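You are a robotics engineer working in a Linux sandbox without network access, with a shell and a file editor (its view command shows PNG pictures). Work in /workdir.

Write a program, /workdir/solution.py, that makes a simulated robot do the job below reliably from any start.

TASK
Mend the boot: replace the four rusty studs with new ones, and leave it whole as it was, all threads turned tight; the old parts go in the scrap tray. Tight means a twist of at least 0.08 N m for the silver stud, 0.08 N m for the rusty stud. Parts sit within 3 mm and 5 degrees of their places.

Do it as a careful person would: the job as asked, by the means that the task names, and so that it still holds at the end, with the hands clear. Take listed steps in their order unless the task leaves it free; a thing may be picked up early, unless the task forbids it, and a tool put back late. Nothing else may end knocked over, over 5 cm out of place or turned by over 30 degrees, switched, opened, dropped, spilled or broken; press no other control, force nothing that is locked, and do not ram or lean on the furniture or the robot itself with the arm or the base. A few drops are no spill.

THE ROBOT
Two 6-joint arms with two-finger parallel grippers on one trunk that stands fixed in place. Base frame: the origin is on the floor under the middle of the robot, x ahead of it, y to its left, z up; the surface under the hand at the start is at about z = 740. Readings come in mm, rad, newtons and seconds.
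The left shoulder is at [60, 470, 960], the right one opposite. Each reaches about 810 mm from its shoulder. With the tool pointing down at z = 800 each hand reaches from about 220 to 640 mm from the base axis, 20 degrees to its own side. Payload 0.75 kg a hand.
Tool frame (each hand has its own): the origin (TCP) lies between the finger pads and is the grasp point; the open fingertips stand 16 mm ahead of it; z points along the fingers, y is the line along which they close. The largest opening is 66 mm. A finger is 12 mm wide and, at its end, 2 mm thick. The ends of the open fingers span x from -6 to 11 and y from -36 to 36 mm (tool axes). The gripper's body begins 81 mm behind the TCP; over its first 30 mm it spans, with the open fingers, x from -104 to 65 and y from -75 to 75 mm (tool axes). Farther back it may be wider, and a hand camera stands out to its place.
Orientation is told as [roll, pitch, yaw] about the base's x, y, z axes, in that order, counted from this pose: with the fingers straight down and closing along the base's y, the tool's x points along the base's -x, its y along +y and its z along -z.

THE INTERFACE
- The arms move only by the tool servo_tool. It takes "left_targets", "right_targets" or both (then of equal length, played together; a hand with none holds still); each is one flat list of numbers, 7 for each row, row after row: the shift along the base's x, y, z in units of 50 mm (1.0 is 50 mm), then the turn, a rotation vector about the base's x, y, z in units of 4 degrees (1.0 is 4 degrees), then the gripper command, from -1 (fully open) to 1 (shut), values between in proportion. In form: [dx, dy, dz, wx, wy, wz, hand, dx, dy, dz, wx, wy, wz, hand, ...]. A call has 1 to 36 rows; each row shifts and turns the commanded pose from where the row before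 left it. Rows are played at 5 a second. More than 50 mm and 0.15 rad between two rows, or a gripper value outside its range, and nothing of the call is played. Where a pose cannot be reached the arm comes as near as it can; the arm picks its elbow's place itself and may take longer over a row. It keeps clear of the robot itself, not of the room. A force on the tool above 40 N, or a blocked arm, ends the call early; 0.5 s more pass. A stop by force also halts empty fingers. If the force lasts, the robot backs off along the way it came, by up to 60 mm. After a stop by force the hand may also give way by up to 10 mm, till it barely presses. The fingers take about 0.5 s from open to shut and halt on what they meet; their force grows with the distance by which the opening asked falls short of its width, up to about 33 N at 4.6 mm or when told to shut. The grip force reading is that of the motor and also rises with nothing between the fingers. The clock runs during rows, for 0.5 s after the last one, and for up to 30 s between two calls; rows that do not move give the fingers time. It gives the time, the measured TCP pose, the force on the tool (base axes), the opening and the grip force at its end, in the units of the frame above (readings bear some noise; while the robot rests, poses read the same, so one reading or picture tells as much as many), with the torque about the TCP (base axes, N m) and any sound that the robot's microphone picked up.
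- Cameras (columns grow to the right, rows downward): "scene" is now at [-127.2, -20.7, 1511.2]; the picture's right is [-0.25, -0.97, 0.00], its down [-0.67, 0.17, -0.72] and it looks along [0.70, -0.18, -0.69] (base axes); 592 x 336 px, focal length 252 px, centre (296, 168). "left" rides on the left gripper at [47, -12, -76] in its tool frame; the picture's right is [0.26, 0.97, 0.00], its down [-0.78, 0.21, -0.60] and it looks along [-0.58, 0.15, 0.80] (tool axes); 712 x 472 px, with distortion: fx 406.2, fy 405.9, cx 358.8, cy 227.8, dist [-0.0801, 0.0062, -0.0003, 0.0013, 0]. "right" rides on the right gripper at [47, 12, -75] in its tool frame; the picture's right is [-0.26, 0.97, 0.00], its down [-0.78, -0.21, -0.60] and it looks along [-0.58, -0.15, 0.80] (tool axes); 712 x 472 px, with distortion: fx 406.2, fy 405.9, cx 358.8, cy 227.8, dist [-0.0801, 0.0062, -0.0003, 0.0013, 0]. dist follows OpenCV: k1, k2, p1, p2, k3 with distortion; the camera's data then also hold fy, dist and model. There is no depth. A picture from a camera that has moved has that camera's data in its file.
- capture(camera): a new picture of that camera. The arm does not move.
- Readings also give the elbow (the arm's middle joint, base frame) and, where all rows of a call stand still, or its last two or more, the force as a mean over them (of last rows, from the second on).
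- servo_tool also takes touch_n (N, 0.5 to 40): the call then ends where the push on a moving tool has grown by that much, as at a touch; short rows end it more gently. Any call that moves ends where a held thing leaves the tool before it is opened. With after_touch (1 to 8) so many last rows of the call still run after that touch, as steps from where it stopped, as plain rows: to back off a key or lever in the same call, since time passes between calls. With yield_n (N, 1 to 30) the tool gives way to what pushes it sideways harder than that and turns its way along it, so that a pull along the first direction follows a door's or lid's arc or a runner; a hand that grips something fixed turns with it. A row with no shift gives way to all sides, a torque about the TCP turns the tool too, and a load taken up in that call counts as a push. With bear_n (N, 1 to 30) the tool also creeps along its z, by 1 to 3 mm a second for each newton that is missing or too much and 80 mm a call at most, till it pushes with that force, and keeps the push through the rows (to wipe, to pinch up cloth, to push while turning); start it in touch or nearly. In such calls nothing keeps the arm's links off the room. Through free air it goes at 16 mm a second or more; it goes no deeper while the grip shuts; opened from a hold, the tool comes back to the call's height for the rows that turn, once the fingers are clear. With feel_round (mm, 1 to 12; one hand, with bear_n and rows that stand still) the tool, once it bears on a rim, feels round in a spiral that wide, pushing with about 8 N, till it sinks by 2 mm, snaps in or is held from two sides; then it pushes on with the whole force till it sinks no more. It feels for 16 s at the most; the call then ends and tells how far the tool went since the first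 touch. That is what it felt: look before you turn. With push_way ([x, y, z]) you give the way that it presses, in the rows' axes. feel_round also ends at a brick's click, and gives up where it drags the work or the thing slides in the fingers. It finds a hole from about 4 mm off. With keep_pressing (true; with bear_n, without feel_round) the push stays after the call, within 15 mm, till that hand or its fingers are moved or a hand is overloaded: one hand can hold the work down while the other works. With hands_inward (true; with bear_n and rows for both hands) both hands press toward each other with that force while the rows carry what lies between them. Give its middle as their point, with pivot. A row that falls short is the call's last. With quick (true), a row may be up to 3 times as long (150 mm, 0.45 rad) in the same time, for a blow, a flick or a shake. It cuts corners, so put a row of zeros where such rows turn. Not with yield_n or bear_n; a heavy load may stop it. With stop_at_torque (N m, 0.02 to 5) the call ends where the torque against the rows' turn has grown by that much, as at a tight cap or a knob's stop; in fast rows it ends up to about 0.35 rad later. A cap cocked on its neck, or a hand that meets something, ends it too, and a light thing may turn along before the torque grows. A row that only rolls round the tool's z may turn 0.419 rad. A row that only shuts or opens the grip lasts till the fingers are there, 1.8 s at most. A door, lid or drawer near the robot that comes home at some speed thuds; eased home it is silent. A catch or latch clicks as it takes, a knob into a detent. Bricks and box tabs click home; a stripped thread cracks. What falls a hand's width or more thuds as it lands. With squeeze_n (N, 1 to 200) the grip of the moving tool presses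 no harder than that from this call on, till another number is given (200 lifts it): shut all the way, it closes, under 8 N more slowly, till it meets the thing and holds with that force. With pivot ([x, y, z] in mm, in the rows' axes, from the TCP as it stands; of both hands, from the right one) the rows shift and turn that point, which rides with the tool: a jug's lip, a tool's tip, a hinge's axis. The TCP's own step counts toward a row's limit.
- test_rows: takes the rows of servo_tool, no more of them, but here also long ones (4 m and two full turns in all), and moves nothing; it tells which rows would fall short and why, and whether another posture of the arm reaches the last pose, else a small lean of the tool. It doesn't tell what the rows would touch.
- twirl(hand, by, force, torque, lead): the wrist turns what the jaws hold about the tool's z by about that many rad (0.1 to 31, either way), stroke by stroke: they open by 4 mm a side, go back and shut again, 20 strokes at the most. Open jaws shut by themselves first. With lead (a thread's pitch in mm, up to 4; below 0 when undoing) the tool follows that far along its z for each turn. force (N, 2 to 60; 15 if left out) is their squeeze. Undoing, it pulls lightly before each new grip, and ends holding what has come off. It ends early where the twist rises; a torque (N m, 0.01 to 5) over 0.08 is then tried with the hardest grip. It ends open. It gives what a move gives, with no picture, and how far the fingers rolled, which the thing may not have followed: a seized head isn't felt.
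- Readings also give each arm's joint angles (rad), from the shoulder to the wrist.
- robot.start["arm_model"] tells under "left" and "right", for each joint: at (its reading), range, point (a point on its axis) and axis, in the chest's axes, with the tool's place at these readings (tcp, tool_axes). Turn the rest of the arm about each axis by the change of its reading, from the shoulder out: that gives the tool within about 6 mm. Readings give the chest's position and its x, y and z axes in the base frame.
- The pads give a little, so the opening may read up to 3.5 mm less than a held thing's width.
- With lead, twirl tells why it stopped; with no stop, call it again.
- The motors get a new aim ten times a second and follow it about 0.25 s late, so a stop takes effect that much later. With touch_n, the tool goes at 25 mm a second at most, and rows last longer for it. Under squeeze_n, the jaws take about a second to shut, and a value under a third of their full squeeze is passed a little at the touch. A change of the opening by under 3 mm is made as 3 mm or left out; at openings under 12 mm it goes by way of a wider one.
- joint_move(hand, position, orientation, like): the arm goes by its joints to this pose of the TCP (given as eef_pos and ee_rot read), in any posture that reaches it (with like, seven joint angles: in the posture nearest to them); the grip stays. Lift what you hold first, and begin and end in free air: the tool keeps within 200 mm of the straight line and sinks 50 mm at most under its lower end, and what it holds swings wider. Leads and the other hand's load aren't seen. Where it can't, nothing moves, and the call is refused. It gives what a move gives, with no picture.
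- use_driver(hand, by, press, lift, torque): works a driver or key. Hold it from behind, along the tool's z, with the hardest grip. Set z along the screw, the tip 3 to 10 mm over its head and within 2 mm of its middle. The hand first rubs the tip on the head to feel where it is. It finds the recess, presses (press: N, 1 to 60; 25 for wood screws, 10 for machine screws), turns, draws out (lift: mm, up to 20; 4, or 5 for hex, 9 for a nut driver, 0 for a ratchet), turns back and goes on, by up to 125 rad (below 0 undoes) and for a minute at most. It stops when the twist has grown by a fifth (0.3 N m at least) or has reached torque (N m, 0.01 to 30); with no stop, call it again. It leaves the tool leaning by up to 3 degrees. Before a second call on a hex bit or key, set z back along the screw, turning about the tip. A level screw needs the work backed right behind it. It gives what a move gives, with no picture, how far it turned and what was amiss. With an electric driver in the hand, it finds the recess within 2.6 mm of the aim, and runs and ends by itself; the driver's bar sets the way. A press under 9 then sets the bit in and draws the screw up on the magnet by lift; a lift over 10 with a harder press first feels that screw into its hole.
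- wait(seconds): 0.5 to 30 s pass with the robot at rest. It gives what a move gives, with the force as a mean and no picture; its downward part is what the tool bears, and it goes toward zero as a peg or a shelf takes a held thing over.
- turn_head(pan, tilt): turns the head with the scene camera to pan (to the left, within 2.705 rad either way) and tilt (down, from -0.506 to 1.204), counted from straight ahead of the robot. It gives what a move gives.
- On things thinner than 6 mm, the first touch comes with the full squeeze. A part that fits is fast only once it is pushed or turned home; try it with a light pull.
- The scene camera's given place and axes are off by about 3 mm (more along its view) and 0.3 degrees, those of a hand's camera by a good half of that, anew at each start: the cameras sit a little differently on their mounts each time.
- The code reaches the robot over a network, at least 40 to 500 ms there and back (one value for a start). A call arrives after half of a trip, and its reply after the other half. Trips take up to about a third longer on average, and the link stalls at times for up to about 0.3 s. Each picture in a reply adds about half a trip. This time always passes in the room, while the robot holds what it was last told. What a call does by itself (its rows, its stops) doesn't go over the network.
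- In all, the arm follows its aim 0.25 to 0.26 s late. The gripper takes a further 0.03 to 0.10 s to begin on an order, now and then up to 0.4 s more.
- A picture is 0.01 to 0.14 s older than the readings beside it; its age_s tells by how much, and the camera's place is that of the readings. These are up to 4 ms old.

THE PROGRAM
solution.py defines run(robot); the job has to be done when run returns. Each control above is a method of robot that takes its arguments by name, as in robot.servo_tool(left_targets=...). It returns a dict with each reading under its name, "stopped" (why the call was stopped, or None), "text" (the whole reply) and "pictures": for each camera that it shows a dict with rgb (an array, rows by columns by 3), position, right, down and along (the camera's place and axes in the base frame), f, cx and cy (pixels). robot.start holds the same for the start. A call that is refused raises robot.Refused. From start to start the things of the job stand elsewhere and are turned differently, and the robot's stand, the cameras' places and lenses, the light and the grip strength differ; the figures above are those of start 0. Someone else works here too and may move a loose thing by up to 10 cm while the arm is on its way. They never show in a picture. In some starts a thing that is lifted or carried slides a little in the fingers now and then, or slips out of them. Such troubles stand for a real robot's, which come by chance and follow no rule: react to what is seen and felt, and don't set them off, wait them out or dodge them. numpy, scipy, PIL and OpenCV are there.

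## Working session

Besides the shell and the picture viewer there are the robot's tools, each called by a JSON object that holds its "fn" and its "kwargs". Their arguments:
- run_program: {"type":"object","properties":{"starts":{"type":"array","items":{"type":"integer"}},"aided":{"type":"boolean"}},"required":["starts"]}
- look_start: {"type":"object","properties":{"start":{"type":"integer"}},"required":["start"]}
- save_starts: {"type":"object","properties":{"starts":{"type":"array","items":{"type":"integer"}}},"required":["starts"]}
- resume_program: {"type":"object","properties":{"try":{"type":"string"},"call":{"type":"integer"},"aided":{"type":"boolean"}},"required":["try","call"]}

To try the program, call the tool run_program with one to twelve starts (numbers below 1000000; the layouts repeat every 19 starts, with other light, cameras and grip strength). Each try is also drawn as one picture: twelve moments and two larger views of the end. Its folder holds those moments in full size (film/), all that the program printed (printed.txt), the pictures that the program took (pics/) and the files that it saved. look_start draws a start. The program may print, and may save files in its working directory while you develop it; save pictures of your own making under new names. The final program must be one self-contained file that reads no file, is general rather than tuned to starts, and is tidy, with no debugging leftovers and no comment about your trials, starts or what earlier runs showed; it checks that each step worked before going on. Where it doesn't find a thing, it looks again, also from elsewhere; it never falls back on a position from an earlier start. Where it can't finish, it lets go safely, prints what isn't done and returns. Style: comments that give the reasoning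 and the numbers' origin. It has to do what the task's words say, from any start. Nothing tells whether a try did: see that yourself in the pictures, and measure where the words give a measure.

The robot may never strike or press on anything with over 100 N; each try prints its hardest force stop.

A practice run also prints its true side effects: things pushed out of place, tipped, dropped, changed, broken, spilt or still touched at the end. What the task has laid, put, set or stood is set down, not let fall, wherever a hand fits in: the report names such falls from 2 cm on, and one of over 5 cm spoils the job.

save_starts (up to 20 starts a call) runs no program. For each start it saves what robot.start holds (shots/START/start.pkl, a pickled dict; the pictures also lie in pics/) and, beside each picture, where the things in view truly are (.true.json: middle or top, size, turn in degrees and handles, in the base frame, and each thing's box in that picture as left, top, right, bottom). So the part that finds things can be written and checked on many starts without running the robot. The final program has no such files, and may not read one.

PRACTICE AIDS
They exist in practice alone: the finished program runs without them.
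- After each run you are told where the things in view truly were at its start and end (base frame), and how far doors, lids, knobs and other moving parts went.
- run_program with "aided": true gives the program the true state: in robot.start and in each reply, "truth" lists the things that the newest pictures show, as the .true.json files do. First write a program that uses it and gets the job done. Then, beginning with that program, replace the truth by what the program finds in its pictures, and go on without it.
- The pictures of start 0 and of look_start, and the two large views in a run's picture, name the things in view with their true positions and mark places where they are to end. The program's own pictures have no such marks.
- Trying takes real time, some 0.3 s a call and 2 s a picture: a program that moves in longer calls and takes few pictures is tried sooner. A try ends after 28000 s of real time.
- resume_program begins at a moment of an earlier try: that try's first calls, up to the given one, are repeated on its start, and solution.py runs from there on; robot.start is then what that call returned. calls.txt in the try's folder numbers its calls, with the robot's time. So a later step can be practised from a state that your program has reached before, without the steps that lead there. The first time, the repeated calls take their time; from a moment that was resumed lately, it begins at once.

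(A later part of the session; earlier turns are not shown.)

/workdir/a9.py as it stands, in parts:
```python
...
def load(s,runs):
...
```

{"fn": "run_program", "kwargs": {"starts": [10,12,7,16], "aided": true}}

```text
start 10: the program ran to its end; ended at 195 s after 201 calls; force stops 0; side effects: none; picture: runs/013_start10/film.png
truly, at the start (base frame, mm): football boot middle [355.0, -230.0, 803.0], turned 173.0 degrees; silver stud middle [341.0, -200.0, 871.0], turned 173.0 degrees; silver stud middle [286.0, -251.0, 871.0], turned 173.0 degrees; rusty stud middle [447.0, -218.0, 871.0], turned 173.0 degrees; rusty stud middle [441.0, -263.0, 871.0], turned 173.0 degrees; rusty stud middle [334.0, -256.0, 871.0], turned 173.0 degrees; rusty stud middle [293.0, -194.0, 871.0], turned 173.0 degrees; scrap top [554.0, -53.0, 744.0], turned 85.0 degrees
truly, at the end (base frame, mm): football boot middle [348.0, -205.0, 803.0], turned 162.0 degrees; silver stud middle [276.0, -212.0, 871.0], turned 162.0 degrees; rusty stud middle [322.0, -226.0, 872.0], turned 17.0 degrees; scrap top [554.0, -53.0, 744.0], turned 85.0 degrees; scrap tray middle [554.0, -53.0, 755.0], turned 85.0 degrees
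real s 199 cpu 7

start 12: the program ran to its end; ended at 421 s after 318 calls; force stops 0; side effects: none; picture: runs/013_start12/film.png
truly, at the start (base frame, mm): football boot middle [486.0, -314.0, 803.0], turned -171.0 degrees; silver stud middle [464.0, -289.0, 871.0], turned -171.0 degrees; silver stud middle [425.0, -352.0, 871.0], turned -171.0 degrees; rusty stud middle [571.0, -278.0, 871.0], turned -171.0 degrees; rusty stud middle [577.0, -323.0, 871.0], turned -171.0 degrees; rusty stud middle [472.0, -344.0, 871.0], turned -171.0 degrees; rusty stud middle [416.0, -295.0, 871.0], turned -171.0 degrees; scrap top [531.0, -92.0, 744.0], turned 42.0 degrees
truly, at the end (base frame, mm): football boot middle [447.0, -298.0, 803.0], turned -174.0 degrees; silver stud middle [426.0, -273.0, 871.0], turned -174.0 degrees; silver stud middle [384.0, -335.0, 871.0], turned -174.0 degrees; rusty stud middle [432.0, -328.0, 871.0], turned -174.0 degrees; rusty stud middle [378.0, -277.0, 875.0], turned 137.0 degrees; scrap top [531.0, -92.0, 744.0], turned 42.0 degrees; scrap tray middle [531.0, -92.0, 755.0], turned 42.0 degrees
real s 541 cpu 7

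start 7: the program ran to its end; ended at 564 s after 305 calls; force stops 0; side effects: none; picture: runs/013_start7/film.png
truly, at the start (base frame, mm): football boot middle [527.0, -189.0, 803.0], turned 142.0 degrees; silver stud middle [650.0, 302.0, 758.0], turned 115.0 degrees; silver stud middle [530.0, -156.0, 871.0], turned 142.0 degrees; silver stud middle [473.0, 199.0, 750.0], turned -83.0 degrees; silver stud middle [685.0, 225.0, 750.0], turned -21.0 degrees; silver stud middle [457.0, -171.0, 871.0], turned 142.0 degrees; rusty stud middle [612.0, -225.0, 871.0], turned 142.0 degrees; rusty stud middle [584.0, -261.0, 871.0], turned 142.0 degrees; rusty stud middle [496.0, -200.0, 871.0], turned 142.0 degrees; rusty stud middle [492.0, -125.0, 871.0], turned 142.0 degrees; scrap top [531.0, 87.0, 744.0], turned 76.0 degrees; scrap tray middle [531.0, 87.0, 755.0], turned 76.0 degrees
truly, at the end (base frame, mm): football boot middle [538.0, -214.0, 803.0], turned 136.0 degrees; silver stud middle [650.0, 302.0, 758.0], turned 115.0 degrees; silver stud middle [545.0, -181.0, 871.0], turned 136.0 degrees; silver stud middle [473.0, 199.0, 750.0], turned -83.0 degrees; silver stud middle [685.0, 225.0, 750.0], turned -21.0 degrees; silver stud middle [470.0, -189.0, 871.0], turned 136.0 degrees; rusty stud middle [619.0, -259.0, 871.0], turned 136.0 degrees; rusty stud middle [506.0, -222.0, 871.0], turned 136.0 degrees; rusty stud middle [511.0, -147.0, 871.0], turned 136.0 degrees; scrap top [531.0, 87.0, 744.0], turned 76.0 degrees; scrap tray middle [531.0, 87.0, 755.0], turned 76.0 degrees; green stud block middle [585.0, 260.0, 749.0], turned -90.0 degrees
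real s 1028 cpu 7

start 16: the program ran to its end; ended at 323 s after 176 calls; force stops 0; side effects: wj worn1 is still touched; picture: runs/013_start16/film.png
truly, at the start (base frame, mm): football boot middle [600.0, -252.0, 803.0], turned -152.0 degrees; silver stud middle [455.0, 105.0, 750.0], turned 120.0 degrees; silver stud middle [571.0, -235.0, 871.0], turned -152.0 degrees; silver stud middle [515.0, 103.0, 750.0], turned -112.0 degrees; scrap top [571.0, 16.0, 744.0], turned -94.0 degrees; scrap tray middle [571.0, 16.0, 755.0], turned -94.0 degrees; green stud block middle [527.0, 212.0, 749.0], turned -91.0 degrees
truly, at the end (base frame, mm): football boot middle [600.0, -264.0, 803.0], turned -158.0 degrees; silver stud middle [455.0, 105.0, 750.0], turned 120.0 degrees; silver stud middle [573.0, -245.0, 871.0], turned -158.0 degrees; silver stud middle [515.0, 103.0, 750.0], turned -112.0 degrees; rusty stud middle [674.0, -209.0, 871.0], turned -158.0 degrees; rusty stud middle [689.0, -252.0, 882.0], turned 131.0 degrees; scrap top [571.0, 16.0, 744.0], turned -94.0 degrees; scrap tray middle [571.0, 16.0, 755.0], turned -94.0 degrees; green stud block middle [527.0, 212.0, 749.0], turned -91.0 degrees
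real s 574 cpu 6
```

```bash
cd /workdir; cut -c1-170 runs/013_start12/out.txt | head -120
```

```text
[18 25s] boot 0.24 [0.0, -0.41, 0.47, -2.06, 2.21, 2.4] -2.73 [44.11, 12.74, -73.54] [[408.12, -300.49], [463.96, -350.21], [569.31, -330.53], [562.99, -284.99]] [4, 4, 3
[18 25s] thread [408.12, -300.49, 871.0] 387.2 0.89 [-166.16, 166.16]
[20 32s]   sight [0.1, 0.23, -0.42] 1.25 h 0.0 ('r', [416, -295, 871], -171, 0)
[22 35s]   sight [0.43, 0.24, 0.11] 0.97 h 0.0 ('r', [416, -295, 871], -171, 0)
[26 39s]   take 4.46 16.8 [-3.84, 0.1, 1.81]
[27 43s]   turn [1.16, -0.33, -0.16] [-1.1, -0.3, -0.6] [-0.13, -0.12, 0.0] 16.7
[29 47s]   sight [-0.73, -0.77, -0.79] 0.95 h 0.87 ('r', [415, -296, 872], 142, 0)
[31 49s]   take 1.13 16.7 [-0.22, -0.08, 0.85]
[32 53s]   turn [-0.02, 0.33, -0.21] [-2.1, 1.3, 2.2] [0.29, -0.04, -0.04] 16.7
[34 58s]   sight [-0.25, -0.08, -0.47] 0.93 h 1.42 ('r', [416, -296, 873], 115, 0)
[36 60s]   take 1.02 16.7 [-0.4, 0.14, 0.81]
[37 64s]   turn [-0.12, 0.2, -0.18] [-3.2, -0.4, 0.4] [0.37, -0.08, -0.02] 16.7
[39 69s]   sight [-0.75, -0.24, -1.09] 0.89 h 2.09 ('r', [416, -296, 873], 88, 0)
[41 71s]   take 1.03 16.7 [-0.85, -0.21, -0.08]
[42 75s]   turn [-0.37, 0.49, -0.39] [-3.2, -2.2, 2.4] [0.18, -0.01, -0.04] 16.7
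[44 79s]   sight [0.23, -0.07, -0.1] 0.92 h 2.54 ('r', [416, -296, 874], 60, 0)
[48 83s]   take 2.38 16.7 [0.93, -0.16, -1.31]
[49 87s]   turn [-2.09, -3.78, 0.11] [-2.7, -0.3, -4.8] [0.21, -0.2, -0.06] 16.7
[51 92s]   sight [-1.85, -4.4, -0.18] 0.99 h 3.33 ('r', [414, -300, 875], 15, 0)
[53 94s]   take 0.77 16.8 [-0.48, 0.23, 0.27]
[54 98s]   turn [-3.24, -3.96, 0.01] [-2.3, -0.5, 0.7] [0.23, -0.06, -0.09] 16.8
[55 99s]   pull [-0.79, -2.58, 0.42] [2.4, 0.3, -7.0] 16.8
[58 104s]   sight [-4.85, -1.86, -0.36] 1.09 h 4.1 ('r', [409, -302, 875], 120, 0)
[60 106s]   take 0.61 16.7 [-0.37, 0.01, 0.4]
[61 110s]   turn [-3.01, -3.13, -0.21] [-0.6, 0.1, -1.9] [0.29, -0.06, -0.04] 16.7
[62 111s]   pull [-0.71, -2.3, 0.28] [1.2, -0.3, -9.0] 16.7
[65 117s]   sight [0.08, 6.37, -4.85] 0.46 h 4.8 ('r', [407, -295, 875], 177, 0)
[67 119s]   take 1.1 16.7 [0.64, 1.69, -0.42]
[68 123s]   turn [-0.69, -1.38, -0.33] [-0.7, -0.9, -0.1] [0.15, 0.11, -0.04] 16.7
[69 124s]   pull [-1.01, -3.08, 0.52] [-0.5, -1.3, -12.7] 16.7
[72 129s]   sight [-4.74, -6.53, -7.02] 0.16 h 3.94 ('r', [405, -285, 876], 34, 0)
[76 133s]   take 14.25 0.0 [-1.18, -0.87, -0.69]
[78 134s]   sight [2.78, -5.49, -0.43] 0.12 h 3.94 ('r', [405, -284, 876], 52, 0)
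[82 138s]   take 12.14 0.0 [0.03, 2.47, -0.62]
[84 139s]   sight [1.24, -4.34, -0.11] 0.17 h 3.94 ('r', [398, -276, 876], 52, 0)
[88 144s]   take 4.59 0.0 [-0.74, 10.96, -0.12]
[90 144s]   sight [-4.12, -1.11, -2.15] 0.19 h 3.94 ('r', [393, -272, 876], 45, 0)
[93 148s]   take 1.15 0.0 [-0.35, 1.08, -1.7]
[95 148s]   sight [-5.15, 0.02, -2.25] 0.14 h 3.94 ('r', [393, -272, 876], 58, 0)
[99 153s]   take 2.12 0.0 [-3.04, 14.27, -1.07]
[101 154s]   sight [-2.79, 0.73, -5.24] 0.17 h 3.94 ('r', [392, -272, 876], 52, 0)
[103 156s]   take 1.15 0.0 [0.14, 2.06, 0.22]
[105 157s]   sight [-0.5, -0.78, 2.72] 0.17 h 3.94 ('r', [392, -272, 876], 51, 0)
[106 158s]   take 1.39 0.0 [1.35, 1.78, -0.14]
[108 159s]   sight [-0.9, -2.18, 0.96] 0.19 h 3.94 ('r', [392, -272, 876], 51, 0)
[112 163s]   take 1.18 0.0 [0.09, 1.35, -0.66]
[114 164s]   sight [2.49, -0.75, 5.67] 0.19 h 3.94 ('r', [392, -272, 876], 52, 0)
[115 165s]   take 0.84 0.0 [0.1, 0.76, -0.68]
[117 166s]   sight [-1.27, -1.79, -1.48] 0.16 h 3.94 ('r', [392, -272, 876], 52, 0)
[118 167s]   take 0.98 0.0 [0.1, 0.71, -0.66]
[120 168s]   sight [2.03, -2.2, 3.08] 0.17 h 3.94 ('r', [392, -272, 876], 52, 0)
[121 170s]   take 0.97 0.0 [0.09, 0.7, -0.67]
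[123 170s]   sight [0.35, -1.51, 1.15] 0.2 h 3.94 ('r', [392, -272, 876], 52, 0)
[124 172s]   take 0.98 0.0 [0.09, 0.7, -0.67]
[126 172s]   sight [-0.33, -1.8, -1.58] 0.18 h 3.94 ('r', [392, -272, 876], 52, 0)
[127 174s]   take 0.98 0.0 [0.09, 0.7, -0.67]
[129 175s]   sight [-0.64, -0.93, 0.58] 0.18 h 3.94 ('r', [392, -272, 876], 52, 0)
[130 176s]   take 0.98 0.0 [0.09, 0.7, -0.67]
[132 177s]   sight [-1.43, -1.13, -0.68] 0.15 h 3.94 ('r', [392, -272, 876], 52, 0)
[133 178s]   take 0.91 0.0 [0.09, 0.71, -0.57]
[135 179s]   sight [0.55, -0.03, 3.7] 0.16 h 3.94 ('r', [392, -272, 876], 52, 0)
[136 180s]   take 0.91 0.0 [0.09, 0.71, -0.57]
[138 181s]   sight [0.35, -1.24, 1.59] 0.18 h 3.94 ('r', [392, -272, 876], 52, 0)
[139 182s]   take 0.91 0.0 [0.09, 0.71, -0.57]
[141 183s]   sight [-0.12, -2.51, 0.31] 0.2 h 3.94 ('r', [392, -272, 876], 52, 0)
[142 184s]   take 0.91 0.0 [0.01, 0.65, -0.57]
[144 185s]   sight [0.66, -1.21, 1.89] 0.2 h 3.94 ('r', [392, -272, 876], 52, 0)
[145 186s]   take 0.86 0.0 [0.01, 0.66, -0.57]
[147 187s]   sight [-1.71, -1.56, -1.14] 0.18 h 3.94 ('r', [392, -272, 876], 52, 0)
[148 188s]   take 0.86 0.0 [0.01, 0.64, -0.57]
[150 190s]   sight [-0.2, -1.35, 1.42] 0.17 h 3.94 ('r', [392, -272, 876], 52, 0)
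[151 191s]   take 0.86 0.0 [0.01, 0.64, -0.57]
[153 192s]   sight [-3.58, -0.76, -5.46] 0.18 h 3.94 ('r', [392, -272, 876], 52, 0)
[154 193s]   take 0.86 0.0 [0.01, 0.65, -0.57]
[156 194s]   sight [0.04, -0.79, 1.28] 0.17 h 3.94 ('r', [392, -272, 876], 52, 0)
[157 195s]   take 0.86 0.0 [0.01, 0.65, -0.57]
[159 196s]   sight [0.65, -1.15, 3.12] 0.17 h 3.94 ('r', [392, -272, 876], 52, 0)
[160 197s]   take 0.86 0.0 [0.01, 0.65, -0.57]
[162 198s]   sight [-3.48, -1.86, -6.44] 0.18 h 3.94 ('r', [392, -272, 876], 52, 0)
[163 199s]   take 0.86 0.0 [0.01, 0.64, -0.57]
[165 200s]   sight [0.01, -0.39, 2.1] 0.18 h 3.94 ('r', [392, -272, 876], 52, 0)
[166 201s]   take 0.86 0.0 [0.01, 0.64, -0.57]
[168 202s]   sight [-2.44, 5.17, 0.97] 0.19 h 3.94 ('r', [392, -272, 876], 52, 0)
[169 203s]   take 0.86 0.0 [0.01, 0.65, -0.57]
[171 204s]   sight [0.38, -0.84, 1.78] 0.2 h 3.94 ('r', [392, -272, 876], 52, 0)
[172 205s]   take 0.86 0.0 [0.01, 0.65, -0.57]
[174 206s]   sight [-0.47, -1.21, 0.48] 0.17 h 3.94 ('r', [392, -272, 876], 52, 0)
[175 207s]   take 0.86 0.0 [0.01, 0.65, -0.57]
[177 208s]   sight [0.32, -1.09, 0.97] 0.18 h 3.94 ('r', [392, -272, 876], 52, 0)
[178 209s]   take 0.86 0.0 [0.01, 0.64, -0.57]
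[180 210s]   sight [-0.18, -1.51, 0.44] 0.16 h 3.94 ('r', [392, -272, 876], 52, 0)
[181 212s]   take 0.86 0.0 [0.01, 0.64, -0.57]
[183 212s]   sight [0.24, 0.25, 2.95] 0.17 h 3.94 ('r', [392, -272, 876], 52, 0)
[184 214s]   take 0.86 0.0 [0.01, 0.65, -0.57]
[185 215s] OFF after 7.39 3.94
[186 215s] ('r', [392, -272, 876], 52, 0)
[188 217s] ('r', [392, -272, 876], 52, 0)
[188 217s]  [400.02, -301.13, 888.92] tilt [-1.24, -0.66] F [-0.4, -0.9, -3.0] [0.01, -0.14, 0.01] gap 29.9 0.0
[188 217s] inhand [3.33, 0.62, 7.01] [9.12, -3.27, 11.01] 0.16
[194 225s] 0.36
[195 225s] ('r', [392, -272, 876], 47, 0)
[196 226s] down 2 [-0.82, 0.12, 0.92] [0.3, 0.3, 2.0]
[197 228s] down 0 [-0.09, 0.81, 0.82] [0.6, 0.9, 3.6]
[198 230s] down -2 [-0.3, 0.45, -2.97] [1.4, -0.6, 2.4]
[199 231s] down -4 [-1.03, -0.11, -5.55] [-0.3, 0.8, 1.0]
[200 231s] ('r', [392, -272, 876], 47, 0)
[201 232s]   turn [-0.34, -0.62, 0.37] [-0.9, -0.1, 0.8] [0.03, -0.22, 0.02] 29.9
[202 232s] ('s', [395, -330, 871], -178, 0)
[203 234s]   pull [-4.99, -2.3, 2.34] [-0.1, 0.0, -4.0] 29.9
[204 234s]   pull [-4.99, -2.2, 2.34] [-0.1, -0.3, -3.3] 29.9
[207 239s]   sight [-6.41, -4.79, 0.05] 0.21 h 0.0 ('r', [378, -277, 875], -74, 0)
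[211 245s]   take 4.08 0.0 [3.53, 0.05, -0.21]
[212 249s]   turn [-9.13, 3.29, 5.75] [-3.4, -1.4, -0.6] [-0.04, -0.04, -0.02] 0.0
[214 253s]   sight [0.22, -4.84, 0.55] 0.21 h 0.0 ('r', [378, -277, 875], -104, 0)
[218 259s]   take 3.69 0.9 [3.68, 0.91, 0.5]
[219 263s]   turn [-6.87, 0.09, 4.79] [-4.1, -2.2, -0.2] [0.06, -0.16, 0.04] 0.9
[221 267s]   sight [-1.04, -2.87, -2.15] 0.3 h 0.0 ('r', [378, -277, 875], -149, 0)
[225 272s]   take 3.9 0.0 [4.18, -0.56, -0.12]
[226 277s]   turn [-6.29, 0.51, 4.9] [-4.5, -2.2, -0.5] [0.01, -0.13, 0.05] 0.0
[228 281s]   sight [0.02, -1.58, 0.85] 0.25 h 0.0 ('r', [378, -277, 875], 177, 0)
```

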